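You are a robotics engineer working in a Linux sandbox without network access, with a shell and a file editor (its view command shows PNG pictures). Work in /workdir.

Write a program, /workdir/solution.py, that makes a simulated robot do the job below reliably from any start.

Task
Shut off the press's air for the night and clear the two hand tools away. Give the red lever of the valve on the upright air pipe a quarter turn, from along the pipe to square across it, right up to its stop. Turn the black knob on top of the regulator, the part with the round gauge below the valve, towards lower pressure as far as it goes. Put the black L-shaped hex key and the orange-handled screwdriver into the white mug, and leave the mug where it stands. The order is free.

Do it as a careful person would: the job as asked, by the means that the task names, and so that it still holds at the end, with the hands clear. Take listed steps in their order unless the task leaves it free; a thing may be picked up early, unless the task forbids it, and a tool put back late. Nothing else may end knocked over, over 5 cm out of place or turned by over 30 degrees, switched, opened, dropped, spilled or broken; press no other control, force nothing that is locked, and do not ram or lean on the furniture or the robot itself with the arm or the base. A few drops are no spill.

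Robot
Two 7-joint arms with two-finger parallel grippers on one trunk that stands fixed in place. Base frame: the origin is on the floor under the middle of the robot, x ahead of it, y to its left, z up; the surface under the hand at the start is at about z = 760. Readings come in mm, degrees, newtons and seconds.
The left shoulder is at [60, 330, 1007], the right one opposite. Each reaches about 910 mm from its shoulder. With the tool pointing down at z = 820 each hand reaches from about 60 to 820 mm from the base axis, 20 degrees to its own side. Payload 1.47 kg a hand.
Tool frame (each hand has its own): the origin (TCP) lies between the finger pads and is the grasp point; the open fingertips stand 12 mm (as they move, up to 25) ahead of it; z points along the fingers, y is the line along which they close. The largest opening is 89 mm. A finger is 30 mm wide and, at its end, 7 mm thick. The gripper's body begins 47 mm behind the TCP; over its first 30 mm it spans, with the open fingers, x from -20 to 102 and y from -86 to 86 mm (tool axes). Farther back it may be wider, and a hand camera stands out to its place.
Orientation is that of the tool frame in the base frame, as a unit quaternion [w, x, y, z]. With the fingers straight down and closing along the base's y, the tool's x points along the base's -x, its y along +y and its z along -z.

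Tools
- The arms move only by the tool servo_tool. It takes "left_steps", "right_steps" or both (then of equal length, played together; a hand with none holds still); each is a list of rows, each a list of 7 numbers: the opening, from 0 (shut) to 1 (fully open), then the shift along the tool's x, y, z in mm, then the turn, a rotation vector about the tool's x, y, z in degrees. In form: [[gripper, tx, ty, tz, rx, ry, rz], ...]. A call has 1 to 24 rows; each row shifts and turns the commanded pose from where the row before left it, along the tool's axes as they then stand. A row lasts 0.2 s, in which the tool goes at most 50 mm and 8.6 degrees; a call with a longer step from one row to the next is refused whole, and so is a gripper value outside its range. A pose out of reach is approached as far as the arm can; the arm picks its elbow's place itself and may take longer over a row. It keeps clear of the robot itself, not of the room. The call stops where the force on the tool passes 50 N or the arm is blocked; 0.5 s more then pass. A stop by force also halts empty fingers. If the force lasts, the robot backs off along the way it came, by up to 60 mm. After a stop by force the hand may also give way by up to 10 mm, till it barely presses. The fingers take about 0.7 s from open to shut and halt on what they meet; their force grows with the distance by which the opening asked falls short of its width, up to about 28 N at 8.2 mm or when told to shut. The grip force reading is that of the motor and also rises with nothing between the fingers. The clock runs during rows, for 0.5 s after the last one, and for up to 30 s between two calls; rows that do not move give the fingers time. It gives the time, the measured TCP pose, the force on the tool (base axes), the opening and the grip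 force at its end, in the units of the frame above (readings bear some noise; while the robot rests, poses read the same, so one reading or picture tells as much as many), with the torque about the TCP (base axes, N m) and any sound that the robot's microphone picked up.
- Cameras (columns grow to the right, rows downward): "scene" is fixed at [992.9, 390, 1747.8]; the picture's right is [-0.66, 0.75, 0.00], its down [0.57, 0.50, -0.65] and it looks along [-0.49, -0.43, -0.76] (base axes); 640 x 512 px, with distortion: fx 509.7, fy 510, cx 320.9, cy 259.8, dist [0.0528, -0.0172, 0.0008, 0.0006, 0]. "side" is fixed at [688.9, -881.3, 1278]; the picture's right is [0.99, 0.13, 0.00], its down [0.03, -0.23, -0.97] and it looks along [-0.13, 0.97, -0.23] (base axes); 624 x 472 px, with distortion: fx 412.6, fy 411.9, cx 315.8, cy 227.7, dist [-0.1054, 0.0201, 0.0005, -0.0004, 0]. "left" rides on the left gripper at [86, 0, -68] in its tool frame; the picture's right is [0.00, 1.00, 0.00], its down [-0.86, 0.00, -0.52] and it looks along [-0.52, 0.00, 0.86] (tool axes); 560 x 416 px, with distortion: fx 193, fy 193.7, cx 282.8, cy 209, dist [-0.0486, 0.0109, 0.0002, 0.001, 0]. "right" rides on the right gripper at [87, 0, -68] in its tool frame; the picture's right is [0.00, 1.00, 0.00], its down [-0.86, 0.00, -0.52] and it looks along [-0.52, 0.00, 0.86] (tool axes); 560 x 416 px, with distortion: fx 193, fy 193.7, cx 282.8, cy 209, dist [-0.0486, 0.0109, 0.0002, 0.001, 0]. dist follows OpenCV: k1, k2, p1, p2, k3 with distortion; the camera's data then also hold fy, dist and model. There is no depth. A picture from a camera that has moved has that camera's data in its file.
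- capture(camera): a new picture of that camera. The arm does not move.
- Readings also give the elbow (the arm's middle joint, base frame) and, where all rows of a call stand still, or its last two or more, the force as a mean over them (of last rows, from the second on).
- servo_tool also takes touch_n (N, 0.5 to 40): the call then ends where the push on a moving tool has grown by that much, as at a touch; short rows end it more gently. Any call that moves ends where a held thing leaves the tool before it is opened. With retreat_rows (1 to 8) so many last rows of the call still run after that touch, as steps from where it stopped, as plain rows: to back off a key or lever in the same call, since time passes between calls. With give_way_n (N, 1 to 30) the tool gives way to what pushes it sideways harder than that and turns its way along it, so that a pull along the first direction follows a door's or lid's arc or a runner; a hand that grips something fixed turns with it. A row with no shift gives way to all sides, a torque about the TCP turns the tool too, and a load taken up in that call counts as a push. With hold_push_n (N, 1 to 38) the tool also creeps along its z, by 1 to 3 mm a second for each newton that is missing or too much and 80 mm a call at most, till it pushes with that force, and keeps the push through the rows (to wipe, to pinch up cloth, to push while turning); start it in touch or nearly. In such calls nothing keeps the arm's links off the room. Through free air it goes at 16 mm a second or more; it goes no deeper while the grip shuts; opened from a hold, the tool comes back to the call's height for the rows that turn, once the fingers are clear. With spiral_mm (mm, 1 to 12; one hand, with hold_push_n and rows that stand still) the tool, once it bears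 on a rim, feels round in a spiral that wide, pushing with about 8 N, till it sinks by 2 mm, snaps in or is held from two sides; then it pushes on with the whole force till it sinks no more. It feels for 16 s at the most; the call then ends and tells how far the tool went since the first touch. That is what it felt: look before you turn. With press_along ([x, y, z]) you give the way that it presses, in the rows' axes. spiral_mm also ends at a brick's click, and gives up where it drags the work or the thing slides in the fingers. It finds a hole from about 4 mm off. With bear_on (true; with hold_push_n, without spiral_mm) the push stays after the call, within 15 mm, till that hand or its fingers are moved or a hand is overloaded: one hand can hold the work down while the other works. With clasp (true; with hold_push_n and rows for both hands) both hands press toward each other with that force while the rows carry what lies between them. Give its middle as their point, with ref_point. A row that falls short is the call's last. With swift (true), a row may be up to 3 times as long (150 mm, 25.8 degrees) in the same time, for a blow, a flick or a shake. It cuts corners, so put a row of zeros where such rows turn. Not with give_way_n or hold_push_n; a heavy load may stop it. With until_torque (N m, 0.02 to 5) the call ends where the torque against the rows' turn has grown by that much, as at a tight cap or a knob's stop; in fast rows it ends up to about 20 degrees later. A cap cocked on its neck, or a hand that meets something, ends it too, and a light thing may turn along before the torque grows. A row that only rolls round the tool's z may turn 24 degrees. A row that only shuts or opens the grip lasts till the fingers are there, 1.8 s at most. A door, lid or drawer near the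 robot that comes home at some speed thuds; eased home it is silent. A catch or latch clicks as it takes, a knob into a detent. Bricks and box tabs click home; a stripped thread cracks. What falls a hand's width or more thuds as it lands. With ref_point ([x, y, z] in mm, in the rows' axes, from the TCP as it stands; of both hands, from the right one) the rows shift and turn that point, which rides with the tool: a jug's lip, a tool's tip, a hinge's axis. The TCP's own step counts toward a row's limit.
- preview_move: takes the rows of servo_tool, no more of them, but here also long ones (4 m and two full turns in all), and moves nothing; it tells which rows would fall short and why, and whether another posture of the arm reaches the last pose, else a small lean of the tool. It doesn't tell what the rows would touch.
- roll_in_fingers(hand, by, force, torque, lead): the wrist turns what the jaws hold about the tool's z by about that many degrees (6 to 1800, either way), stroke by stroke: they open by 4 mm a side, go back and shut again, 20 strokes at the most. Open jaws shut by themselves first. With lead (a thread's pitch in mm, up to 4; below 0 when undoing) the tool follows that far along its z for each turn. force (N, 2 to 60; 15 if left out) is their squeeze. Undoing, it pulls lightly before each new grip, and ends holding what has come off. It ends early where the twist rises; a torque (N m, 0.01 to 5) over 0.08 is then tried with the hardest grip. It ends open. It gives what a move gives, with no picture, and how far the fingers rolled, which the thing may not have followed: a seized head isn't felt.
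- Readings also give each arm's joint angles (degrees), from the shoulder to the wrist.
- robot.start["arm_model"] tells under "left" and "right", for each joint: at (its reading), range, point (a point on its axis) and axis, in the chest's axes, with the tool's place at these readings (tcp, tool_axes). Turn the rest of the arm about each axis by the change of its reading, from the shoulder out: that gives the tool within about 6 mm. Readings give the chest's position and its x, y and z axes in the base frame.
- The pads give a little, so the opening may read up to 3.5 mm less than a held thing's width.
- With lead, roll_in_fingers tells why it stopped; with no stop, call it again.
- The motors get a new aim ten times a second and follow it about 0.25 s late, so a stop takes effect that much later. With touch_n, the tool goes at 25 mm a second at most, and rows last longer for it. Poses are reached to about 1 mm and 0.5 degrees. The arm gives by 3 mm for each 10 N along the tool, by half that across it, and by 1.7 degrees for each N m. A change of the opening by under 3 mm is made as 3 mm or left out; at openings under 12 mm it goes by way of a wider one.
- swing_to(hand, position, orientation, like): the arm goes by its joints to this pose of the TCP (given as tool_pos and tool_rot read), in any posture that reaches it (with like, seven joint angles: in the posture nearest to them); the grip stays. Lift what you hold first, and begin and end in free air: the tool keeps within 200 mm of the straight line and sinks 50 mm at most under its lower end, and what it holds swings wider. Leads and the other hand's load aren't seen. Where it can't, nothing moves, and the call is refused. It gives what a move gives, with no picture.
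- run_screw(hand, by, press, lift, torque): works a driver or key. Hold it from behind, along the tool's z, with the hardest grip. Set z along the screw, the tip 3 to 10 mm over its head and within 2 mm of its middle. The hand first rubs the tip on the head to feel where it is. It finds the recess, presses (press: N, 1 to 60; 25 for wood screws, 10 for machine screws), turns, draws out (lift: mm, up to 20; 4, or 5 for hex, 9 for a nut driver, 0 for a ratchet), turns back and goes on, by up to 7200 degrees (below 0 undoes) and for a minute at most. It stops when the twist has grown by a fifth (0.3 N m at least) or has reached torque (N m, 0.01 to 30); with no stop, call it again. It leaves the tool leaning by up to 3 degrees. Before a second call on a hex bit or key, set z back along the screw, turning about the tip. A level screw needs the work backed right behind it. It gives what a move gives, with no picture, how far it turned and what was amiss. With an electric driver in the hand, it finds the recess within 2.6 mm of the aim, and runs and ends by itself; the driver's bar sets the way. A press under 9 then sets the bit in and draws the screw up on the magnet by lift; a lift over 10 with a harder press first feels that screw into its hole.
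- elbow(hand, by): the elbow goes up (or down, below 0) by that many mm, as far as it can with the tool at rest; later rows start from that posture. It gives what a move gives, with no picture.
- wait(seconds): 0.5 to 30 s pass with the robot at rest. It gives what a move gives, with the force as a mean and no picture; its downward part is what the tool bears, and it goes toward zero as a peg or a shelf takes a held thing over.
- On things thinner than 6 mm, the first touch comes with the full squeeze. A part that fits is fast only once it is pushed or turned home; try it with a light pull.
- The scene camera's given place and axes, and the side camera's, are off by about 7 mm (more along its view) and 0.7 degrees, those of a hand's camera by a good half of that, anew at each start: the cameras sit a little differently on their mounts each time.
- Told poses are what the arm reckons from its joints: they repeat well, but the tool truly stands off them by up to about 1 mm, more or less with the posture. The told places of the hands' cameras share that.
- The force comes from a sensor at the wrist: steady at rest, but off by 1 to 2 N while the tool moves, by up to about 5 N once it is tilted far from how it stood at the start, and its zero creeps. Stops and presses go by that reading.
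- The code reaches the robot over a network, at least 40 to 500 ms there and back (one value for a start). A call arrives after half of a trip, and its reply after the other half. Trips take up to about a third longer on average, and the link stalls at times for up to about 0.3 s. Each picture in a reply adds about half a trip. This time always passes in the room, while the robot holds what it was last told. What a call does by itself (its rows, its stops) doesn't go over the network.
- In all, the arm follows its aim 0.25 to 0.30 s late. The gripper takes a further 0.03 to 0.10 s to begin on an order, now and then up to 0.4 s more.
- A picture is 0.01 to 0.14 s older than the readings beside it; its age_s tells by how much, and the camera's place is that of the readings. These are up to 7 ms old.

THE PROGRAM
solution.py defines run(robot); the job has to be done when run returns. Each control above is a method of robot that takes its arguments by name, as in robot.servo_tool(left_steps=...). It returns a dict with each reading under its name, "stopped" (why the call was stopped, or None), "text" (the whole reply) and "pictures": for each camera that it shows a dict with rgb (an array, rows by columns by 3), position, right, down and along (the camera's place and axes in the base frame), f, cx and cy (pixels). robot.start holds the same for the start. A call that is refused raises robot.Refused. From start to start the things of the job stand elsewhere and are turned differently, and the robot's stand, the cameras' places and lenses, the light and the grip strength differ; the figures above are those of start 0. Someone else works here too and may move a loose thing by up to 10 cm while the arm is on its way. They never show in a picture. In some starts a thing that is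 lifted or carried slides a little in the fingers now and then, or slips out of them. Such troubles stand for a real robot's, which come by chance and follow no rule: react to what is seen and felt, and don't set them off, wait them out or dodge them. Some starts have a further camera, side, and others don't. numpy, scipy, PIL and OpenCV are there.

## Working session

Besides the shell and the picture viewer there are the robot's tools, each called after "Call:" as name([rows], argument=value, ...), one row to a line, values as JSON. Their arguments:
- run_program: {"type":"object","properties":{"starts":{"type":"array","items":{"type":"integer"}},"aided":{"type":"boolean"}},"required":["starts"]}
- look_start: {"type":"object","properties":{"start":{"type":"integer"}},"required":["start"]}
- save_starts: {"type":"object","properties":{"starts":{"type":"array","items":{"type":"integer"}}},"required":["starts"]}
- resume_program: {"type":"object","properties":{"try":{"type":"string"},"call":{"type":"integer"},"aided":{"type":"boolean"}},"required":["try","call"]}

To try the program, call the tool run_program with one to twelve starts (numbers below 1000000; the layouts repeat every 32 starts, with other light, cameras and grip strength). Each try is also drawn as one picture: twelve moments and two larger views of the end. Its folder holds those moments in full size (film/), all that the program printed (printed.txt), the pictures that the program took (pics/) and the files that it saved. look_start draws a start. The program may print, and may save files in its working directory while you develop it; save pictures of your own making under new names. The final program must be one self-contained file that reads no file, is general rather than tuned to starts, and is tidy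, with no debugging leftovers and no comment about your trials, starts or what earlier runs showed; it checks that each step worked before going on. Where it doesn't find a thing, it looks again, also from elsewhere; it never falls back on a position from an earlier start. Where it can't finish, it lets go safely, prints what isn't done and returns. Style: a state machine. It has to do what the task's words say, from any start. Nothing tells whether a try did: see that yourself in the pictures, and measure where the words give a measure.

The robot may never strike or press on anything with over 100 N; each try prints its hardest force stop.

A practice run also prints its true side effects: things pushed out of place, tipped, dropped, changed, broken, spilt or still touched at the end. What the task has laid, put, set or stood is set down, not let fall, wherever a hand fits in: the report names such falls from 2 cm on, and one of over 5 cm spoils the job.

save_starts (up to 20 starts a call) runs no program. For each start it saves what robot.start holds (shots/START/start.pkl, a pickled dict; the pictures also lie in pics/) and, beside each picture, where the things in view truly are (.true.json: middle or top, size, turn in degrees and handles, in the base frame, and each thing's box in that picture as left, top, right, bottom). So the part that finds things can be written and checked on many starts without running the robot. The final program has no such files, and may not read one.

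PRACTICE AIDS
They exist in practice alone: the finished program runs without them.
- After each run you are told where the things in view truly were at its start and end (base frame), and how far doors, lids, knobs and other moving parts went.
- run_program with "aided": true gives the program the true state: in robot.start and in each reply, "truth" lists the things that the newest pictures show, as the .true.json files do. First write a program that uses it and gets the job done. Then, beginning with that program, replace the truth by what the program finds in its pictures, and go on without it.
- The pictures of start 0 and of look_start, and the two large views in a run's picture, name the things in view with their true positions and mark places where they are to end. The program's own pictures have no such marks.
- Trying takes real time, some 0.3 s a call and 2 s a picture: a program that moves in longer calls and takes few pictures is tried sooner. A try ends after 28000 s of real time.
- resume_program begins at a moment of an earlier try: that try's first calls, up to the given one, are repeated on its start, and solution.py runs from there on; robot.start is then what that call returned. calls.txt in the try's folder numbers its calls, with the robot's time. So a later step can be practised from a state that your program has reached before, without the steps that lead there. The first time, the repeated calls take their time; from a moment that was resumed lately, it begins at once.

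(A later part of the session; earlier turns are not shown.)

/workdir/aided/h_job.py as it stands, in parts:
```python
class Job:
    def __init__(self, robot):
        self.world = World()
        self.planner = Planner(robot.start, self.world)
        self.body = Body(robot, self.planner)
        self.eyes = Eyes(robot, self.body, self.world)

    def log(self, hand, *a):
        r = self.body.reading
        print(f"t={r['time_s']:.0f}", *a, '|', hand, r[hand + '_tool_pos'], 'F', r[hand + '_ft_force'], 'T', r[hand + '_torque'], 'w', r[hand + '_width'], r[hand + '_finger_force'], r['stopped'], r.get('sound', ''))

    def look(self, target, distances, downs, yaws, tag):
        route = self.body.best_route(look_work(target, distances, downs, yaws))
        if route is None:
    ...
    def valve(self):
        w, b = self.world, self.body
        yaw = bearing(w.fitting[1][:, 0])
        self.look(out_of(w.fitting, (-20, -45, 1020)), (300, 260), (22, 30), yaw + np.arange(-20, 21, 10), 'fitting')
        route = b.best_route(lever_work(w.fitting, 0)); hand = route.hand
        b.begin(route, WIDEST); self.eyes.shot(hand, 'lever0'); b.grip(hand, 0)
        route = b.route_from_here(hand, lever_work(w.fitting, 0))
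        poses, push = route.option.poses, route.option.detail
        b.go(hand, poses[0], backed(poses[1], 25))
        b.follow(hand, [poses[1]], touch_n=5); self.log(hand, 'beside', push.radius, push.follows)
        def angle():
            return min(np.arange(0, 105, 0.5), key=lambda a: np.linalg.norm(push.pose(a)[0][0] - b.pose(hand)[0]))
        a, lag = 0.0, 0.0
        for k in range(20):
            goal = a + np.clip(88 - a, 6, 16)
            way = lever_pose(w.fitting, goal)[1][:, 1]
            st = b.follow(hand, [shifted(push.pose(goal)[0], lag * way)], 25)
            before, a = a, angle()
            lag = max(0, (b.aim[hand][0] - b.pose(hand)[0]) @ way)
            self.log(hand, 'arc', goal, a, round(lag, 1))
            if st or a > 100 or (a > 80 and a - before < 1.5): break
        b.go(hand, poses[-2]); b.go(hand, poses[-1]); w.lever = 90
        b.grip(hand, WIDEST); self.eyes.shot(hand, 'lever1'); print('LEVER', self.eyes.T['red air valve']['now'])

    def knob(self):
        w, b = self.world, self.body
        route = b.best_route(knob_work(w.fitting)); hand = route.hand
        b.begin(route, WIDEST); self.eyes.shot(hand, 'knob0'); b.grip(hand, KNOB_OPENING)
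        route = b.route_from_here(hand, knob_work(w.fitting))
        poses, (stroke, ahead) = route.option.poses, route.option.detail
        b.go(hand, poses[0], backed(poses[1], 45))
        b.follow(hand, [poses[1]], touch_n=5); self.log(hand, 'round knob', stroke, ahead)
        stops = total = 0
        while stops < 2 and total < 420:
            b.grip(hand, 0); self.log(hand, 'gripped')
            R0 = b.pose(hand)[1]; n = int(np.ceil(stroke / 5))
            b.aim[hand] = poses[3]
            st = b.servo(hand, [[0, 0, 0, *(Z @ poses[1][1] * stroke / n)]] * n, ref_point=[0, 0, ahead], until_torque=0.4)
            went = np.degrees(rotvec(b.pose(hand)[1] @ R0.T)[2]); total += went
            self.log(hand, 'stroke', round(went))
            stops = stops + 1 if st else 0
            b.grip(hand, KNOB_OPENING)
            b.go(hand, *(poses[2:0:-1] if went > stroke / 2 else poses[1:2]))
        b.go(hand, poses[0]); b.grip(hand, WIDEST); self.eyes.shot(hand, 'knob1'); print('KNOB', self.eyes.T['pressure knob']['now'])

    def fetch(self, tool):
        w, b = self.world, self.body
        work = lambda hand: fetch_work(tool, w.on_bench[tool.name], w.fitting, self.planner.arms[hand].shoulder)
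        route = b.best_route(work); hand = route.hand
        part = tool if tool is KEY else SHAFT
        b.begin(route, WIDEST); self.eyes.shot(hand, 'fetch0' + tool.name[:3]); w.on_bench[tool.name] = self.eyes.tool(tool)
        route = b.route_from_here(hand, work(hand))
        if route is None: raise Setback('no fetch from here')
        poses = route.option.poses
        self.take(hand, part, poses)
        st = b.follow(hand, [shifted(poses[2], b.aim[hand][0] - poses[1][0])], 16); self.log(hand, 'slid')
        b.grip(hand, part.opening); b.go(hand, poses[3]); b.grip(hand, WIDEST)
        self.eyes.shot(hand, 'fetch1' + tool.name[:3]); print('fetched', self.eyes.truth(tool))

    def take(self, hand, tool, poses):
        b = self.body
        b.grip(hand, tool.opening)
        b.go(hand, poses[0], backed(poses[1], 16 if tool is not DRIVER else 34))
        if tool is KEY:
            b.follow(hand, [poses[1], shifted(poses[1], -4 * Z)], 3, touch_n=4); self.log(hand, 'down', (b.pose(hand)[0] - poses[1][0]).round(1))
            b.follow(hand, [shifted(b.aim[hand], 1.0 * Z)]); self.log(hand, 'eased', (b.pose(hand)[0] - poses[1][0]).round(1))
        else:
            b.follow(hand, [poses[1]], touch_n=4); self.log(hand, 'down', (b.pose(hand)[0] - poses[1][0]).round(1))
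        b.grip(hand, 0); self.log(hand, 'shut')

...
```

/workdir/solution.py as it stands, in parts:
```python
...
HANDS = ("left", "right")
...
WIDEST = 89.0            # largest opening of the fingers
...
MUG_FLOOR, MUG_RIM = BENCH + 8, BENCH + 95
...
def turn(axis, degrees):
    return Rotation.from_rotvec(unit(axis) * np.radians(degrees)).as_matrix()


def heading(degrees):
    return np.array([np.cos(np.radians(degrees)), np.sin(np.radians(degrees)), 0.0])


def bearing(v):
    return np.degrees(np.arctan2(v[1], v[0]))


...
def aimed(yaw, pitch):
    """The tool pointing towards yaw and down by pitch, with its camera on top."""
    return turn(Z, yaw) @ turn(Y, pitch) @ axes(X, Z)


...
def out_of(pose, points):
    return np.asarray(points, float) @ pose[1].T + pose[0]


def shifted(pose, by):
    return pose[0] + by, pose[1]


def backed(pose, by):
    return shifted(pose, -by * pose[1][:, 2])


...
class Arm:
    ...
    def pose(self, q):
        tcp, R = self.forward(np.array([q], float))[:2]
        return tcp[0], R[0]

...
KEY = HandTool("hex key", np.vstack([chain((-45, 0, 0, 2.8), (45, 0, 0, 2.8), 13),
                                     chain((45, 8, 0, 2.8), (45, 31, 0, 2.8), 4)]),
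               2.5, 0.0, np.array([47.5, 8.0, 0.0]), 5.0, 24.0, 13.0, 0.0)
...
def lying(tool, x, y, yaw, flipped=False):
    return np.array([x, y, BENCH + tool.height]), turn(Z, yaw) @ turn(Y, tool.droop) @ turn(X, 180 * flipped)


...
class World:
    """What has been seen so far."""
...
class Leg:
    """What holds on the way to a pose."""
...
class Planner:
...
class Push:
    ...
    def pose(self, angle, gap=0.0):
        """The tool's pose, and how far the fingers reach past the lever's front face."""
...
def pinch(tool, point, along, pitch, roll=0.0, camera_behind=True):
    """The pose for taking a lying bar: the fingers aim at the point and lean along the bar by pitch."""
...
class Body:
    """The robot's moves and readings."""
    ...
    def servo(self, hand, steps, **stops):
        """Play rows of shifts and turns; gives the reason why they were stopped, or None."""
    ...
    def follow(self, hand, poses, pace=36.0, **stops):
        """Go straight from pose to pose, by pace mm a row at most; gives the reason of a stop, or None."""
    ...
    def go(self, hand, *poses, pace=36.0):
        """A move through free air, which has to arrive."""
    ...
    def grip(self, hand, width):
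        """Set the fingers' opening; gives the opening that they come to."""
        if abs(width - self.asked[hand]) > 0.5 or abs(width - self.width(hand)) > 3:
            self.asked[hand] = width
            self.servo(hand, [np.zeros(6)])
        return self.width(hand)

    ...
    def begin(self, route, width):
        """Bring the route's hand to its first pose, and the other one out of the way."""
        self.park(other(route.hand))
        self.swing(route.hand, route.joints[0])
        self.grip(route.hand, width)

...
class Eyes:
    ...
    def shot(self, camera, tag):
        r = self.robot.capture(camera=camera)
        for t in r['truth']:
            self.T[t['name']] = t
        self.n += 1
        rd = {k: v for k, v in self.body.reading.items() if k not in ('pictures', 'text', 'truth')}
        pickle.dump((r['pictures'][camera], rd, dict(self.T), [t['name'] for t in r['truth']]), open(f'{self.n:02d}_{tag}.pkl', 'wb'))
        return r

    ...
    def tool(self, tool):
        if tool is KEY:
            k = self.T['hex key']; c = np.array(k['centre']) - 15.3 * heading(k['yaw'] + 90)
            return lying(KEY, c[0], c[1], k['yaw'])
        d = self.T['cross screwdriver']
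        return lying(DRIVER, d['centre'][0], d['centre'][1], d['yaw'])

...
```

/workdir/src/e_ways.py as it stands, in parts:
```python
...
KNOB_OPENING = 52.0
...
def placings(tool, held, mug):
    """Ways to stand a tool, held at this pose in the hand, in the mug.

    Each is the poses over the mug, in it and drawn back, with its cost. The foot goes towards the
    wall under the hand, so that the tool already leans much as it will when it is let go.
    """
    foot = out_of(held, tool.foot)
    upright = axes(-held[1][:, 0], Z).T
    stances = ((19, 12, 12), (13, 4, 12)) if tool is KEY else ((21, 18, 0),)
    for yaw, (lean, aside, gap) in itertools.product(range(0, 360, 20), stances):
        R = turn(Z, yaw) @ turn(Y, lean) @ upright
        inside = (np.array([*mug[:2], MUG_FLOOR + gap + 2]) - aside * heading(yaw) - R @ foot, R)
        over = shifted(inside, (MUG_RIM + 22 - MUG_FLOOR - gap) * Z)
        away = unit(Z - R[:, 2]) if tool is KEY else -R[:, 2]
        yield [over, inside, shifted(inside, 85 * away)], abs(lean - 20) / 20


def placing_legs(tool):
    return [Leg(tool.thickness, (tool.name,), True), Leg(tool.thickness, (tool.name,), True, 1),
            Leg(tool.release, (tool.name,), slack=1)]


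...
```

```bash
cd /workdir; cut -c1-210 runs/009_start1/printed.txt | head -48
```

```text
t=49 beside 78 1 | left [808.3, 24.2, 1203.7] F [0.4, 0.3, -0.2] T [0.06, -0.04, -0.08] w 0.0 18.9 None 
t=51 arc 16.0 4.0 16.3 | left [805.4, 37.4, 1205.9] F [4.5, -14.2, 3.5] T [0.16, -0.04, -0.28] w 0.0 18.6 None 
t=51 arc 20.0 18.5 18.4 | left [804.8, 57.3, 1204.0] F [3.7, -15.4, 8.1] T [-0.03, -0.08, -0.27] w 0.0 18.6 None 
t=52 arc 34.5 34.5 18.5 | left [804.6, 78.6, 1198.7] F [2.9, -13.7, 12.9] T [-0.06, -0.2, -0.28] w 0.0 18.4 None 
t=54 arc 50.5 51.0 17.7 | left [804.8, 98.4, 1187.3] F [2.7, -10.7, 15.1] T [-0.05, -0.24, -0.27] w 0.0 18.7 None 
t=55 arc 67.0 67.5 17.1 | left [804.7, 114.2, 1171.2] F [-0.9, -6.8, 16.6] T [-0.07, -0.22, -0.17] w 0.0 18.4 None 
t=57 arc 83.5 83.0 17.4 | left [804.5, 124.8, 1152.1] F [-4.7, -1.9, 18.2] T [-0.08, -0.16, -0.15] w 0.0 18.7 None 
t=58 arc 89.0 87.5 19.2 | left [804.8, 126.8, 1146.2] F [-4.3, -1.3, 19.6] T [-0.1, -0.21, -0.18] w 0.0 18.4 None 
t=58 arc 93.5 87.5 27.2 | left [804.6, 127.8, 1146.4] F [-2.5, -0.4, 28.1] T [0.24, -0.38, -0.19] w 0.0 18.3 None 
LEVER 90.0
t=82 round knob 54 11 | right [840.2, -42.4, 980.5] F [-0.2, 0.3, 0.2] T [0.0, 0.04, -0.04] w 52.0 0.1 None 
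t=83 gripped | right [840.1, -42.0, 980.7] F [-0.6, 0.3, 0.2] T [-0.04, 0.0, 0.05] w 32.4 28.2 None 
t=86 stroke 54 | right [841.5, -51.8, 982.3] F [1.5, 0.9, 1.7] T [0.07, 0.39, -0.15] w 32.4 28.1 None 
t=91 gripped | right [840.2, -42.3, 981.4] F [-0.1, 0.5, 0.1] T [0.0, -0.22, -0.18] w 32.8 27.5 None 
t=94 stroke 54 | right [841.5, -52.0, 983.3] F [-4.3, -2.2, 1.7] T [-0.04, 0.17, -0.14] w 32.8 27.9 None 
t=99 gripped | right [840.3, -42.1, 981.3] F [-0.2, 0.7, 0.0] T [0.04, 0.01, 0.01] w 33.2 27.8 None 
t=102 stroke 54 | right [841.6, -52.4, 984.8] F [-4.0, -0.9, 3.1] T [-0.14, 0.05, -0.16] w 33.2 28.1 None 
t=107 gripped | right [839.8, -41.8, 981.2] F [-0.2, 0.7, 0.4] T [0.07, 0.11, -0.23] w 32.8 28.5 None 
t=110 stroke 53 | right [842.5, -51.5, 984.7] F [0.3, 1.8, 0.3] T [-0.29, 0.14, -0.19] w 32.4 26.6 stopped in row 11 (right hand): the torque grew by the amount asked; the commanded pose is now the measured one
t=115 gripped | right [840.0, -42.1, 980.7] F [0.4, 1.0, 0.2] T [-0.03, 0.01, -0.2] w 33.2 28.0 None 
t=117 stroke 26 | right [840.3, -46.9, 982.7] F [0.9, 2.1, -0.3] T [-0.02, 0.1, -0.18] w 33.2 27.9 stopped in row 8 (right hand): the torque grew by the amount asked; the commanded pose is now the measured one 
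KNOB 4.5
t=140 down [0.3 0.4 0.2] | left [553.3, 89.7, 785.1] F [0.4, 0.2, 0.2] T [-0.05, 0.08, 0.0] w 23.6 0.0 stopped in row 8 (left hand): the force on the tool changed by as much as was asked; the commanded pose now
t=140 eased [ 0.2 -0.8  1.3] | left [553.2, 88.5, 786.2] F [0.5, 0.7, -0.4] T [-0.11, 0.08, 0.0] w 23.6 0.0 None 
t=142 shut | left [554.3, 88.0, 789.1] F [0.6, -0.2, 4.8] T [-0.02, 0.06, -0.01] w 0.0 21.8 None 
t=143 lifted | left [553.2, 89.7, 826.9] F [0.2, 0.7, -0.4] T [-0.1, 0.03, 0.0] w 0.0 22.9 stopped in row 3 (left hand): the held thing left the tool; the commanded pose is now the measured one 
   inhand lifted [-41.9  14.2  64.9] want [-42.   15.3  22.4] handle [-32.5  -0.9  64.9] 0
SETBACK lost
t=151 down [-0.   0.3  0.1] | left [554.0, 89.6, 785.0] F [0.1, 0.5, 0.4] T [-0.05, 0.06, -0.02] w 24.4 0.0 stopped in row 8 (left hand): the force on the tool changed by as much as was asked; the commanded pos
t=152 eased [-0.1  0.4  1.2] | left [553.9, 89.7, 786.1] F [0.6, 0.4, -0.2] T [-0.06, 0.09, -0.01] w 24.4 0.1 None 
t=153 shut | left [555.0, 88.7, 789.1] F [0.2, 0.5, 4.6] T [-0.08, 0.03, -0.02] w 0.0 22.0 None 
t=154 lifted | left [552.9, 88.8, 831.3] F [0.8, 0.5, -0.4] T [-0.07, 0.12, -0.01] w 0.0 20.0 stopped in row 3 (left hand): the held thing left the tool; the commanded pose is now the measured one 
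   inhand lifted [-42.9  14.2  69.3] want [-42.   15.3  22.4] handle [-32.6  -1.3  69.3] 0
SETBACK lost
t=162 down [0.5 0.4 0.3] | left [554.5, 89.7, 785.2] F [0.4, 0.4, 0.2] T [-0.04, 0.05, -0.01] w 23.6 0.0 stopped in row 8 (left hand): the force on the tool changed by as much as was asked; the commanded pose n
t=164 eased [ 0.1 -0.5  0.2] | left [554.1, 88.8, 785.1] F [0.4, 0.5, 0.0] T [-0.07, 0.06, 0.0] w 23.6 0.1 None 
t=165 shut | left [555.6, 88.8, 788.8] F [-0.2, 0.5, 6.2] T [-0.05, 0.08, 0.0] w 0.0 21.6 None 
t=166 lifted | left [553.2, 89.1, 830.4] F [0.4, 0.6, -0.4] T [-0.08, 0.05, -0.01] w 0.0 22.8 stopped in row 3 (left hand): the held thing left the tool; the commanded pose is now the measured one 
   inhand lifted [-43.1  12.6  68.5] want [-42.   15.3  22.4] handle [-32.4  -1.9  68.4] 0
SETBACK lost
t=174 down [0.6 0.3 0.1] | left [555.8, 89.6, 785.0] F [0.6, 0.4, 0.3] T [-0.05, 0.12, 0.0] w 23.6 0.1 stopped in row 8 (left hand): the force on the tool changed by as much as was asked; the commanded pose now
t=175 eased [-0.4  0.6  1.1] | left [554.8, 89.9, 786.0] F [0.4, 0.4, -0.6] T [-0.05, 0.05, -0.01] w 23.6 0.1 None 
t=176 shut | left [556.6, 88.7, 788.9] F [0.4, 0.5, 4.2] T [-0.09, 0.07, -0.01] w 0.0 21.8 None 
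t=178 lifted | left [555.1, 89.4, 831.6] F [0.4, 0.3, -0.3] T [-0.05, 0.05, -0.02] w 0.0 22.7 stopped in row 3 (left hand): the held thing left the tool; the commanded pose is now the measured one 
   inhand lifted [-41.4  13.8  69.6] want [-42.   15.3  22.4] handle [-31.9  -0.5  69.6] 0
SETBACK lost
t=186 down [ 0.2 -0.3  0.1] | left [555.7, 88.0, 785.0] F [0.5, 0.3, 0.2] T [-0.05, 0.06, -0.01] w 24.0 0.2 stopped in row 8 (left hand): the force on the tool changed by as much as was asked; the commanded pos
t=186 eased [ 0.  -0.1  1.1] | left [555.5, 88.2, 786.0] F [0.5, 0.6, -0.3] T [-0.08, 0.08, 0.0] w 24.0 0.0 None 
```

View /workdir/runs/009_start1/film.png

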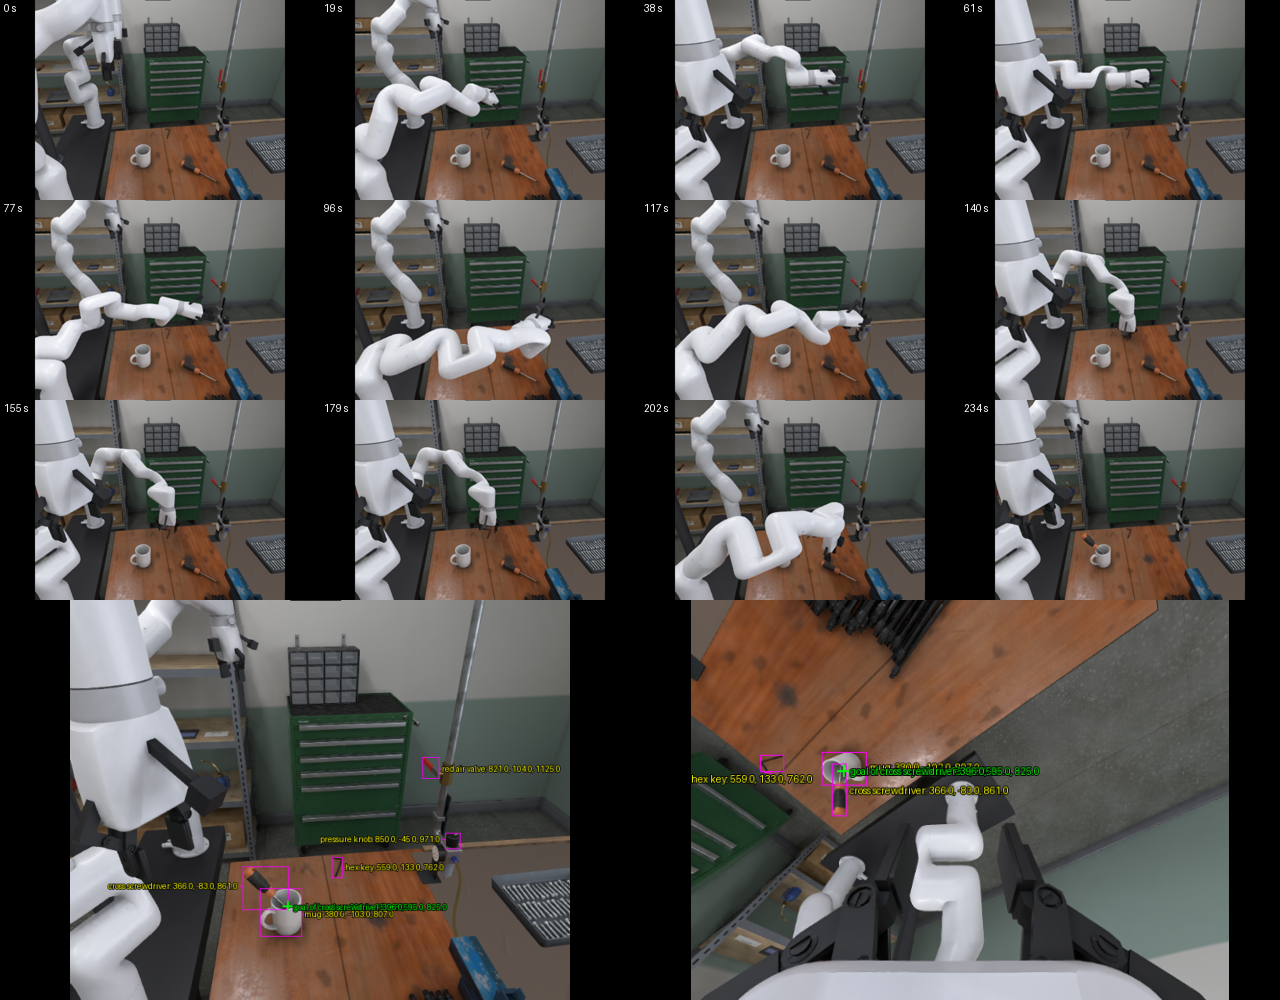

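```bash
cd /workdir; awk '$2>100 && $2<142' runs/009_start1/calls.txt | tr '\n' ';'; cat > dev/x1.py <<'EOF'

def run(robot):
    st = dict(pickle.load(open('/workdir/shots/1/start.pkl','rb'))); 
    print(list(robot.start))
    w = World(); P = Planner(st, w); b = Body(robot, P)
    hand = 'left'
    def truth():
        r = robot.capture(camera='left'); return {t['name']: t for t in r['truth']}
    def log(*a):
        r = b.reading
        print(*a, '|', r[hand + '_tool_pos'], 'F', r[hand + '_ft_force'], 'T', r[hand + '_torque'], 'w', r[hand + '_width'], r[hand + '_finger_force'], (r['stopped'] or '')[:50])
    b.reading = robot.wait(seconds=0.5); b.aim = {h: b.pose(h) for h in HANDS}
    for name, depth, width, hold in (('press4', 4, 0, None), ('press10', 10, 0, None), ('press10 w3', 10, 3, None), ('hold12', 0, 0, 12), ('press4 w3', 4, 3, None), ('press0 w4', 0, 4, None), ('press18', 18, 0, None)):
        k = truth()['hex key']; c = np.array(k['centre']) - 15.3 * heading(k['yaw'] + 90); pose = lying(KEY, c[0], c[1], k['yaw'])
        g = pinch(KEY, out_of(pose, (-40, 0, 0)), pose[1][:, 0], 0)
        print('---', name, k['centre'], k['yaw'], k['tilt'])
        b.grip(hand, 20); b.go(hand, backed(g, 40), backed(g, 8))
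        b.follow(hand, [shifted(g, -4 * Z)], 3, touch_n=4); log('down')
        if depth: b.follow(hand, [shifted(b.aim[hand], -depth * Z)], 3); log('pressed')
        if hold:
            b.servo(hand, [np.zeros(6)] * 4, hold_push_n=hold); log('held')
            b.asked[hand] = width; b.servo(hand, [np.zeros(6)] * 5, hold_push_n=hold); b.aim[hand] = b.pose(hand)
        else:
            b.grip(hand, width)
        log('shut')
        b.follow(hand, [shifted(g, 30 * Z)], 10); log('lifted')
        k = truth()['hex key']; print('   key', k['centre'], k['yaw'], k['tilt'], k['foot_top_z'], k['size'])
        if b.width(hand) > 0.5:
            b.follow(hand, [shifted(g, -2 * Z)], touch_n=4)
        b.grip(hand, 20); b.go(hand, backed(g, 60))
EOF
cat src/[a-f]*.py aided/g_eyes.py dev/x1.py > solution.py
```

```text
68 101.8 s servo_tool;69 103.2 s servo_tool;70 105.7 s servo_tool;71 106.9 s servo_tool;72 110.0 s servo_tool;73 111.2 s servo_tool;74 113.5 s servo_tool;75 114.6 s servo_tool;76 117.0 s servo_tool;77 118.2 s servo_tool;78 119.8 s servo_tool;79 121.1 s servo_tool;80 122.3 s servo_tool;81 122.4 s capture;82 124.5 s swing_to;83 125.8 s swing_to;84 127.2 s swing_to;85 128.5 s swing_to;86 130.0 s swing_to;87 131.6 s swing_to;88 133.8 s swing_to;89 133.9 s capture;90 136.3 s servo_tool;91 137.5 s servo_tool;92 139.6 s servo_tool;93 140.4 s servo_tool;94 141.6 s servo_tool;
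```

Call:
resume_program(try="009_start1", call=90, aided=true)

```text
start 1: the program ran to its end; ended at 215 s after 71 calls; force stops 0; side effects: none; picture: runs/010_start1/film.png
truly, at the start (base frame, mm): red air valve middle [821.0, 50.0, 1179.0], turned to 0.0 degrees (shut 90.0, open 0.0); pressure knob middle [850.0, -45.0, 971.0], turned to 200.0 degrees (shut 0.0, open 320.0); hex key middle [553.0, 134.0, 762.0], turned 70.0 degrees; mug middle [379.0, -103.0, 807.0], turned -153.0 degrees; cross screwdriver middle [676.0, -200.0, 775.0], turned -40.0 degrees
truly, at the end (base frame, mm): red air valve middle [821.0, 104.0, 1125.0], turned to 90.0 degrees (shut 90.0, open 0.0); pressure knob middle [850.0, -45.0, 971.0], turned to 4.5 degrees (shut 0.0, open 320.0); hex key middle [547.0, 141.0, 762.0], turned 68.0 degrees; mug middle [379.0, -103.0, 807.0], turned -153.0 degrees; cross screwdriver middle [676.0, -200.0, 775.0], turned -40.0 degrees
truly, parts that move: red air valve turns from 90 (shut) to 0 (open) degrees: 0 at the start, 0 to 90 on the way, 90 at the end; pressure knob turns from 0 (shut) to 320 (open) degrees: 200 at the start, 0.1 to 200 on the way, 4.5 at the end
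 w 6.0 27.3 
   key [555.0, 135.0, 793.0] 70.0 0 [791.0, 796.0] [95.0, 36.0, 5.0]
--- press10 w3 [555.0, 135.0, 762.0] 70.0 0
down | [556.0, 92.5, 785.1] F [0.4, 0.5, -0.1] T [-0.03, 0.09, -0.01] w 20.0 0.1 stopped in row 4 (left hand): the force on the too
pressed | [559.3, 91.0, 785.1] F [-1.2, 2.6, 16.3] T [-0.01, 0.33, -0.04] w 20.0 1.0 
shut | [557.3, 91.1, 784.7] F [-4.9, 3.2, 17.4] T [0.02, 0.2, 0.02] w 6.0 26.6 
lifted | [555.7, 92.0, 814.5] F [0.4, 0.4, -1.0] T [-0.07, 0.05, -0.01] w 6.0 26.8 
   key [555.0, 135.0, 793.0] 70.0 1 [790.0, 795.0] [95.0, 36.0, 5.0]
--- hold12 [556.0, 135.0, 762.0] 70.0 0
down | [556.8, 92.7, 785.0] F [0.4, 1.1, 0.1] T [-0.13, 0.08, -0.01] w 20.0 0.4 stopped in row 4 (left hand): the force on the too
held | [558.6, 91.4, 784.8] F [-0.8, 2.0, 9.8] T [-0.02, 0.11, -0.03] w 20.0 0.2 
shut | [558.3, 91.2, 784.6] F [-1.5, 3.3, 12.2] T [-0.06, 0.22, -0.03] w 6.0 26.8 
lifted | [555.3, 92.8, 808.7] F [0.5, 0.7, -0.3] T [-0.11, 0.08, -0.01] w 6.0 26.4 
   key [555.0, 135.0, 787.0] 70.0 1 [784.0, 790.0] [95.0, 36.0, 5.0]
--- press4 w3 [555.0, 136.0, 762.0] 70.0 0
down | [555.1, 93.1, 785.1] F [0.7, 0.7, 0.2] T [-0.09, 0.11, 0.0] w 20.0 0.0 stopped in row 4 (left hand): the force on the too
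pressed | [555.3, 93.0, 785.1] F [-2.2, 2.6, 7.6] T [-0.07, 0.27, -0.03] w 20.4 1.3 
shut | [555.2, 92.7, 784.7] F [-1.1, 0.8, 6.9] T [-0.03, 0.16, -0.01] w 6.0 27.1 
lifted | [554.9, 93.6, 815.0] F [0.7, 0.7, -0.6] T [-0.12, 0.11, -0.01] w 6.0 26.3 
   key [555.0, 136.0, 793.0] 70.0 0 [790.0, 796.0] [95.0, 36.0, 5.0]
--- press0 w4 [555.0, 136.0, 762.0] 70.0 0
down | [555.8, 93.0, 785.1] F [0.5, 0.6, 0.0] T [-0.08, 0.08, 0.0] w 20.0 0.2 stopped in row 4 (left hand): the force on the too
shut | [556.8, 92.1, 788.8] F [0.3, 0.0, 6.3] T [-0.01, 0.06, -0.01] w 0.0 22.4 
lifted | [555.3, 93.4, 810.9] F [0.4, 0.1, -0.4] T [0.01, 0.06, -0.02] w 4.0 0.1 stopped in row 3 (left hand): the held thing left 
   key [557.0, 137.0, 762.0] 69.0 0 [760.0, 765.0] [95.0, 36.0, 5.0]
--- press18 [547.0, 141.0, 762.0] 69.0 0
down | [546.6, 99.3, 785.0] F [0.5, 0.7, -0.1] T [-0.07, 0.08, 0.0] w 20.0 0.1 stopped in row 4 (left hand): the force on the too
pressed | [549.3, 97.9, 785.2] F [-8.8, 7.0, 31.9] T [0.05, 0.65, 0.01] w 19.2 7.4 
shut | [549.1, 97.3, 784.7] F [-9.2, 6.0, 31.2] T [-0.01, 0.5, 0.0] w 6.0 26.7 
lifted | [546.4, 97.9, 815.6] F [0.2, 0.5, -0.9] T [-0.07, 0.03, -0.02] w 6.0 27.0 
   key [547.0, 141.0, 794.0] 69.0 1 [791.0, 797.0] [95.0, 36.0, 5.0]
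```

```bash
cd /workdir; cat > dev/x1.py <<'EOF'

def run(robot):
    st = dict(pickle.load(open('/workdir/shots/1/start.pkl','rb'))); 
    w = World(); P = Planner(st, w); b = Body(robot, P)
    hand = 'right'
    def log(*a):
        r = b.reading
        k = {t['name']: t for t in r['truth']}.get('pressure knob', {}).get('now')
        print(*a, 'KNOB', k, 'yaw', round(bearing(b.pose(hand)[1][:, 2]), 1), '| F', r[hand + '_ft_force'], 'T', r[hand + '_torque'], 'w', r[hand + '_width'], (r['stopped'] or '')[:50], r['text'][-60:] if 'sound' in r['text'] else '')
    robot.capture(camera='scene')
    b.reading = robot.wait(seconds=0.5); b.aim = {h: b.pose(h) for h in HANDS}; b.asked[hand] = 52
    log('start')
    y0 = bearing(b.pose(hand)[1][:, 2]); centre = np.array([850, -45, 978.5])
    at = lambda y: backed((centre, aimed(y0 + y, 12)), 11)
    def stroke(deg, per, **kw):
        n = int(np.ceil(abs(deg) / per)); R = b.aim[hand][1]
        b.aim[hand] = backed((centre, turn(Z, deg) @ R), 11)
        b.servo(hand, [[0, 0, 0, *(Z @ R * deg / n)]] * n, ref_point=[0, 0, 11], **kw)
    def opened():
        b.grip(hand, 52); log('opened'); b.go(hand, at(0)); log('back')
    b.grip(hand, 0); log('gripped')
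    stroke(54, 5, until_torque=0.4); log('stroke'); opened()
    b.grip(hand, 0); log('gripped')
    for k in range(8):
        stroke(4, 4); log('step')
    opened()
    b.grip(hand, 0); log('gripped')
    stroke(30, 2, until_torque=0.3); log('slow stroke'); opened()
    b.go(hand, at(10)); b.grip(hand, 0); log('gripped')
    stroke(16, 4); log('stroke'); opened()
    b.go(hand, at(5)); b.grip(hand, 0); log('gripped')
    stroke(30, 5, until_torque=0.4); log('stroke'); opened()
EOF
cat src/[a-f]*.py aided/g_eyes.py dev/x1.py > solution.py
```

```text
(no output)
```

Call:
resume_program(try="009_start1", call=70, aided=true)

```text
start 1: the program ran to its end; ended at 144 s after 31 calls; force stops 0; side effects: none; picture: runs/011_start1/film.png
truly, at the start (base frame, mm): red air valve middle [821.0, 50.0, 1179.0], turned to 0.0 degrees (shut 90.0, open 0.0); pressure knob middle [850.0, -45.0, 971.0], turned to 200.0 degrees (shut 0.0, open 320.0); hex key middle [553.0, 134.0, 762.0], turned 70.0 degrees; mug middle [379.0, -103.0, 807.0], turned -153.0 degrees; cross screwdriver middle [676.0, -200.0, 775.0], turned -40.0 degrees
truly, at the end (base frame, mm): red air valve middle [821.0, 104.0, 1125.0], turned to 90.0 degrees (shut 90.0, open 0.0); pressure knob middle [850.0, -45.0, 971.0], turned to 2.9 degrees (shut 0.0, open 320.0); hex key middle [553.0, 134.0, 762.0], turned 70.0 degrees; mug middle [379.0, -103.0, 807.0], turned -153.0 degrees; cross screwdriver middle [676.0, -200.0, 775.0], turned -40.0 degrees; gauge needle middle [809.0, -40.0, 925.0], turned to 1.1 degrees (shut 0.0, open 270.0); white spring guide middle [1054.0, -53.0, 768.0], turned -87.0 degrees; white spring guide middle [1069.0, -55.0, 768.0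], turned -86.0 degrees; white spring guide middle [1058.0, -124.0, 768.0], turned 90.0 degrees; white spring guide middle [1084.0, -53.0, 768.0], turned -92.0 degrees; white spring guide middle [1073.0, -126.0, 768.0], turned -86.0 degrees; white spring guide middle [1087.0, -122.0, 768.0], turned -88.0 degrees; white spring guide middle [1099.0, -54.0, 768.0], turned -91.0 degrees; white spring guide middle [1061.0, -193.0, 768.0], turned -84.0 degrees; white spring guide middle [1103.0, -122.0, 768.0], turned -91.0 degrees; white spring guide middle [1114.0, -56.0, 768.0], turned -91.0 degrees
truly, parts that move: red air valve turns from 90 (shut) to 0 (open) degrees: 0 at the start, 0 to 90 on the way, 90 at the end; pressure knob turns from 0 (shut) to 320 (open) degrees: 200 at the start, -0 to 200 on the way, 2.9 at the end; gauge needle turns from 0 (shut) to 270 (open) degrees: 1.1 at the start, 1.1 to 1.1 on the way, 1.1 at the end
start KNOB 42.5 yaw -14.7 | F [-0.2, 0.3, 0.0] T [-0.01, 0.0, -0.05] w 52.0  
gripped KNOB 42.4 yaw -15.1 | F [-0.7, 0.5, 0.2] T [0.13, 0.03, -0.2] w 33.2  
stroke KNOB -0.0 yaw 38.0 | F [-6.2, 1.4, 2.3] T [-0.18, 0.17, -0.52] w 32.4  
opened KNOB 0.0 yaw 38.1 | F [-0.1, 0.1, 0.3] T [-0.04, 0.05, 0.0] w 52.4  
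back KNOB 1.0 yaw -14.6 | F [-0.3, 0.1, 0.3] T [0.0, 0.04, 0.0] w 52.4  
gripped KNOB 0.9 yaw -14.7 | F [0.4, 1.7, 0.4] T [0.11, 0.03, -0.15] w 33.2  
step KNOB -0.0 yaw -11.7 | F [3.9, 4.4, 0.1] T [-0.08, 0.01, -0.58] w 33.2  
step KNOB -0.0 yaw -7.8 | F [6.6, 4.7, 0.2] T [0.05, 0.01, -0.53] w 33.2  
step KNOB -0.0 yaw -3.3 | F [4.6, 4.1, 0.9] T [-0.17, -0.2, -0.13] w 33.2  
step KNOB 0.0 yaw 0.8 | F [5.5, 3.4, 0.2] T [0.04, -0.19, -0.03] w 32.8  
step KNOB -0.0 yaw 4.6 | F [6.7, 5.0, 1.6] T [0.15, -0.26, -0.24] w 32.4  
step KNOB -0.0 yaw 7.9 | F [4.8, 5.3, 1.7] T [-0.06, -0.23, -0.55] w 32.4  
step KNOB -0.0 yaw 12.0 | F [3.1, 3.9, 1.9] T [-0.08, 0.0, -0.68] w 32.8  
step KNOB -0.0 yaw 15.9 | F [4.5, 5.1, 1.5] T [0.03, 0.02, -0.5] w 33.2  
opened KNOB 0.0 yaw 16.0 | F [-0.1, 0.1, 0.1] T [-0.01, 0.03, -0.01] w 52.0  
back KNOB 0.2 yaw -15.1 | F [0.0, 0.0, 0.4] T [-0.01, 0.04, -0.02] w 52.0  
gripped KNOB 0.2 yaw -14.9 | F [2.1, 2.7, 2.1] T [-0.09, 0.25, 0.02] w 33.2  
slow stroke KNOB 1.3 yaw -14.5 | F [-0.4, 1.1, 1.2] T [0.14, 0.14, 0.01] w 33.2 stopped in row 2 (right hand): the torque grew by  
opened KNOB 1.3 yaw -14.5 | F [-0.4, 0.2, 0.1] T [-0.01, 0.0, -0.02] w 52.0  
back KNOB 1.3 yaw -14.9 | F [-0.3, 0.0, 0.1] T [-0.01, 0.02, 0.0] w 52.0  
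gripped KNOB 1.3 yaw -4.9 | F [-0.2, 0.6, -0.3] T [-0.2, -0.01, 0.18] w 33.2  
stroke KNOB -0.0 yaw 9.8 | F [2.8, 3.2, 0.0] T [-0.06, 0.19, -0.75] w 32.8  
opened KNOB 0.0 yaw 9.8 | F [-0.3, 0.1, 0.1] T [-0.02, 0.02, -0.02] w 51.6  
back KNOB 0.0 yaw -15.1 | F [-0.3, -0.2, -0.2] T [-0.02, -0.02, 0.03] w 51.6  
gripped KNOB 0.0 yaw -9.9 | F [-0.4, 0.5, 0.1] T [0.08, -0.02, -0.18] w 33.2  
stroke KNOB 2.8 yaw 4.3 | F [0.6, 1.8, 0.5] T [0.0, 0.32, -0.13] w 32.4 stopped in row 5 (right hand): the torque grew by  
opened KNOB 2.8 yaw 4.3 | F [-0.3, 0.2, -0.1] T [-0.02, -0.01, -0.03] w 52.0  
back KNOB 2.9 yaw -14.6 | F [-0.4, 0.5, -0.1] T [-0.03, -0.02, -0.05] w 52.0
```

```bash
cd /workdir; cat runs/011_start1/printed.txt | cut -c1-190
```

```text
start KNOB 42.5 yaw -14.7 | F [-0.2, 0.3, 0.0] T [-0.01, 0.0, -0.05] w 52.0  
gripped KNOB 42.4 yaw -15.1 | F [-0.7, 0.5, 0.2] T [0.13, 0.03, -0.2] w 33.2  
stroke KNOB -0.0 yaw 38.0 | F [-6.2, 1.4, 2.3] T [-0.18, 0.17, -0.52] w 32.4  
opened KNOB 0.0 yaw 38.1 | F [-0.1, 0.1, 0.3] T [-0.04, 0.05, 0.0] w 52.4  
back KNOB 1.0 yaw -14.6 | F [-0.3, 0.1, 0.3] T [0.0, 0.04, 0.0] w 52.4  
gripped KNOB 0.9 yaw -14.7 | F [0.4, 1.7, 0.4] T [0.11, 0.03, -0.15] w 33.2  
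step KNOB -0.0 yaw -11.7 | F [3.9, 4.4, 0.1] T [-0.08, 0.01, -0.58] w 33.2  
step KNOB -0.0 yaw -7.8 | F [6.6, 4.7, 0.2] T [0.05, 0.01, -0.53] w 33.2  
step KNOB -0.0 yaw -3.3 | F [4.6, 4.1, 0.9] T [-0.17, -0.2, -0.13] w 33.2  
step KNOB 0.0 yaw 0.8 | F [5.5, 3.4, 0.2] T [0.04, -0.19, -0.03] w 32.8  
step KNOB -0.0 yaw 4.6 | F [6.7, 5.0, 1.6] T [0.15, -0.26, -0.24] w 32.4  
step KNOB -0.0 yaw 7.9 | F [4.8, 5.3, 1.7] T [-0.06, -0.23, -0.55] w 32.4  
step KNOB -0.0 yaw 12.0 | F [3.1, 3.9, 1.9] T [-0.08, 0.0, -0.68] w 32.8  
step KNOB -0.0 yaw 15.9 | F [4.5, 5.1, 1.5] T [0.03, 0.02, -0.5] w 33.2  
opened KNOB 0.0 yaw 16.0 | F [-0.1, 0.1, 0.1] T [-0.01, 0.03, -0.01] w 52.0  
back KNOB 0.2 yaw -15.1 | F [0.0, 0.0, 0.4] T [-0.01, 0.04, -0.02] w 52.0  
gripped KNOB 0.2 yaw -14.9 | F [2.1, 2.7, 2.1] T [-0.09, 0.25, 0.02] w 33.2  
slow stroke KNOB 1.3 yaw -14.5 | F [-0.4, 1.1, 1.2] T [0.14, 0.14, 0.01] w 33.2 stopped in row 2 (right hand): the torque grew by  
opened KNOB 1.3 yaw -14.5 | F [-0.4, 0.2, 0.1] T [-0.01, 0.0, -0.02] w 52.0  
back KNOB 1.3 yaw -14.9 | F [-0.3, 0.0, 0.1] T [-0.01, 0.02, 0.0] w 52.0  
gripped KNOB 1.3 yaw -4.9 | F [-0.2, 0.6, -0.3] T [-0.2, -0.01, 0.18] w 33.2  
stroke KNOB -0.0 yaw 9.8 | F [2.8, 3.2, 0.0] T [-0.06, 0.19, -0.75] w 32.8  
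opened KNOB 0.0 yaw 9.8 | F [-0.3, 0.1, 0.1] T [-0.02, 0.02, -0.02] w 51.6  
back KNOB 0.0 yaw -15.1 | F [-0.3, -0.2, -0.2] T [-0.02, -0.02, 0.03] w 51.6  
gripped KNOB 0.0 yaw -9.9 | F [-0.4, 0.5, 0.1] T [0.08, -0.02, -0.18] w 33.2  
stroke KNOB 2.8 yaw 4.3 | F [0.6, 1.8, 0.5] T [0.0, 0.32, -0.13] w 32.4 stopped in row 5 (right hand): the torque grew by  
opened KNOB 2.8 yaw 4.3 | F [-0.3, 0.2, -0.1] T [-0.02, -0.01, -0.03] w 52.0  
back KNOB 2.9 yaw -14.6 | F [-0.4, 0.5, -0.1] T [-0.03, -0.02, -0.05] w 52.0  
```

```bash
cd /workdir; python3 - <<'EOF'
import json,glob
d=json.load(open('shots/1/pics/000_scene.true.json'))
print({k:(v if k!='things' else len(v)) for k,v in d.items()})
for t in d['things']: print(t)
print(json.load(open('start0/pics/000_scene.json')).keys())
EOF
ls runs/009_start1 runs/009_start1/film
```

```text
{'time_s': 0.0, 'things': 5}
{'name': 'red air valve', 'centre': [821.0, 50.0, 1179.0], 'handles': [[821.0, 50.0, 1195.0]], 'moves': 'turns', 'axis': [-1.0, 0.0, 0.0], 'pivot': [821.0, 50.0, 1125.0], 'now': 0.0, 'shut_open': [90.0, 0.0], 'box': [467, 176, 480, 228]}
{'name': 'pressure knob', 'centre': [850.0, -45.0, 971.0], 'handles': [[850.0, -45.0, 973.0]], 'moves': 'turns', 'axis': [0.0, 0.0, -1.0], 'pivot': [850.0, -45.0, 956.0], 'now': 200.0, 'shut_open': [0.0, 320.0], 'box': [480, 298, 499, 318]}
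{'name': 'hex key', 'centre': [553.0, 134.0, 762.0], 'size': [95.0, 36.0, 5.0], 'yaw': 70.0, 'tilt': 0, 'foot_top_z': [760.0, 765.0], 'handles': [[564.0, 120.0, 762.0]], 'box': [333, 329, 346, 355]}
{'name': 'mug', 'centre': [379.0, -103.0, 807.0], 'size': [116.0, 78.0, 95.0], 'yaw': -153.0, 'tilt': 0, 'foot_top_z': [760.0, 855.0], 'handles': [[331.0, -128.0, 815.0]], 'box': [243, 369, 296, 430]}
{'name': 'cross screwdriver', 'centre': [676.0, -200.0, 775.0], 'size': [204.0, 34.0, 31.0], 'yaw': -40.0, 'tilt': 0, 'foot_top_z': [760.0, 791.0], 'handles': [[632.0, -164.0, 775.0]], 'box': [373, 410, 471, 468]}
dict_keys(['position', 'right', 'down', 'along', 'f', 'cx', 'cy', 'fy', 'dist', 'model', 'age_s'])
runs/009_start1:
01_survey.pkl
02_survey.pkl
03_survey.pkl
04_fitting.pkl
05_lever0.pkl
06_lever1.pkl
07_knob0.pkl
08_knob1.pkl
09_pickhex.pkl
10_liftedhex.pkl
11_setback.pkl
12_pickhex.pkl
13_liftedhex.pkl
14_setback.pkl
15_pickhex.pkl
16_liftedhex.pkl
17_setback.pkl
18_pickhex.pkl
19_liftedhex.pkl
20_setback.pkl
21_pickhex.pkl
22_liftedhex.pkl
23_setback.pkl
24_pickscr.pkl
25_liftedscr.pkl
26_overscr.pkl
27_sceneoverscr.pkl
28_insidescr.pkl
29_mugscr.pkl
calls.txt
film
film.png
pics
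printed.txt
solution.py

runs/009_start1/film:
00_0s.png
01_19s.png
02_38s.png
03_61s.png
04_77s.png
05_96s.png
06_117s.png
07_140s.png
08_155s.png
09_179s.png
10_202s.png
11_234s.png
```

```bash
cd /workdir; python3 - <<'EOF'
s=open('src/e_ways.py').read()
s=s.replace("((19, 12, 12), (13, 4, 12)) if tool is KEY else ((21, 18, 0),)","((19, 12, 12), (13, 4, 12)) if tool is KEY else ((27, 28, 0),)")
s=s.replace("over = shifted(inside, (MUG_RIM + 22 - MUG_FLOOR - gap) * Z)","over = shifted(inside, (MUG_RIM + 22 - MUG_FLOOR - gap) * Z + max(0, 2 * aside - 22) * heading(yaw))")
s=s.replace("Leg(tool.thickness, (tool.name,), True, 1),","Leg(tool.thickness, (tool.name,), True, 2),")
open('src/e_ways.py','w').write(s)
s=open('aided/h_job.py').read()
s=s.replace("b.follow(hand, [shifted(b.aim[hand], 1.0 * Z)]); self.log(hand, 'eased', (b.pose(hand)[0] - poses[1][0]).round(1))","b.follow(hand, [shifted(b.aim[hand], -7 * Z)], 4); self.log(hand, 'pressed', (b.pose(hand)[0] - poses[1][0]).round(1))")
s=s.replace("st = b.follow(hand, [shifted(poses[2], b.aim[hand][0] - poses[1][0])], 16)","b.follow(hand, [shifted(poses[1], 1.5 * Z)]); st = b.follow(hand, [shifted(poses[2], 1.5 * Z)], 16)")
s=s.replace("n = int(np.ceil(stroke / 5))","n = int(np.ceil(stroke / 3))").replace("until_torque=0.4","until_torque=0.3")
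s=s.replace("""            b.grip(hand, KNOB_OPENING)
            b.go(hand, *(poses""","""            if st:
                b.servo(hand, [[0, 0, 0, *(Z @ poses[1][1] * 3)]] * 2, ref_point=[0, 0, ahead]); b.aim[hand] = b.pose(hand); self.log(hand, 'nudge')
            b.grip(hand, KNOB_OPENING)
            b.go(hand, *(poses""")
s=s.replace("r['stopped'], r.get('sound', ''))","(r['stopped'] or '')[:70], r.get('sound', ''))")
s=s.replace("""        hand = route.hand
        b.begin(route, WIDEST); self.eyes.shot(hand, 'pick'""","""        hand = route.hand; self.eyes.shot('scene', 'scenepick' + tool.name[:3])
        b.begin(route, WIDEST); self.eyes.shot(hand, 'pick'""")
s=s.replace("""        for t in r['truth']:""","""        for t in r['truth']:""")
s=s.replace("""        r = self.body.reading
        print(f"t=""","""        r = self.body.reading
        for t in r.get('truth', []):
            if t['name'] in ('hex key', 'cross screwdriver', 'mug') and np.abs(np.array(t['centre']) - self.seen.get(t['name'], np.zeros(3))).max() > 2:
                self.seen[t['name']] = np.array(t['centre']); print('      moved', t['name'], t['centre'], t['yaw'], t['tilt'])
        print(f"t=""").replace("        self.eyes = Eyes(robot, self.body, self.world)\n","        self.eyes = Eyes(robot, self.body, self.world); self.seen = {}\n")
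open('aided/h_job.py','w').write(s)
EOF
cat src/[a-f]*.py aided/*.py > solution.py; python3 -c "import solution"
```

```text
(no output)
```

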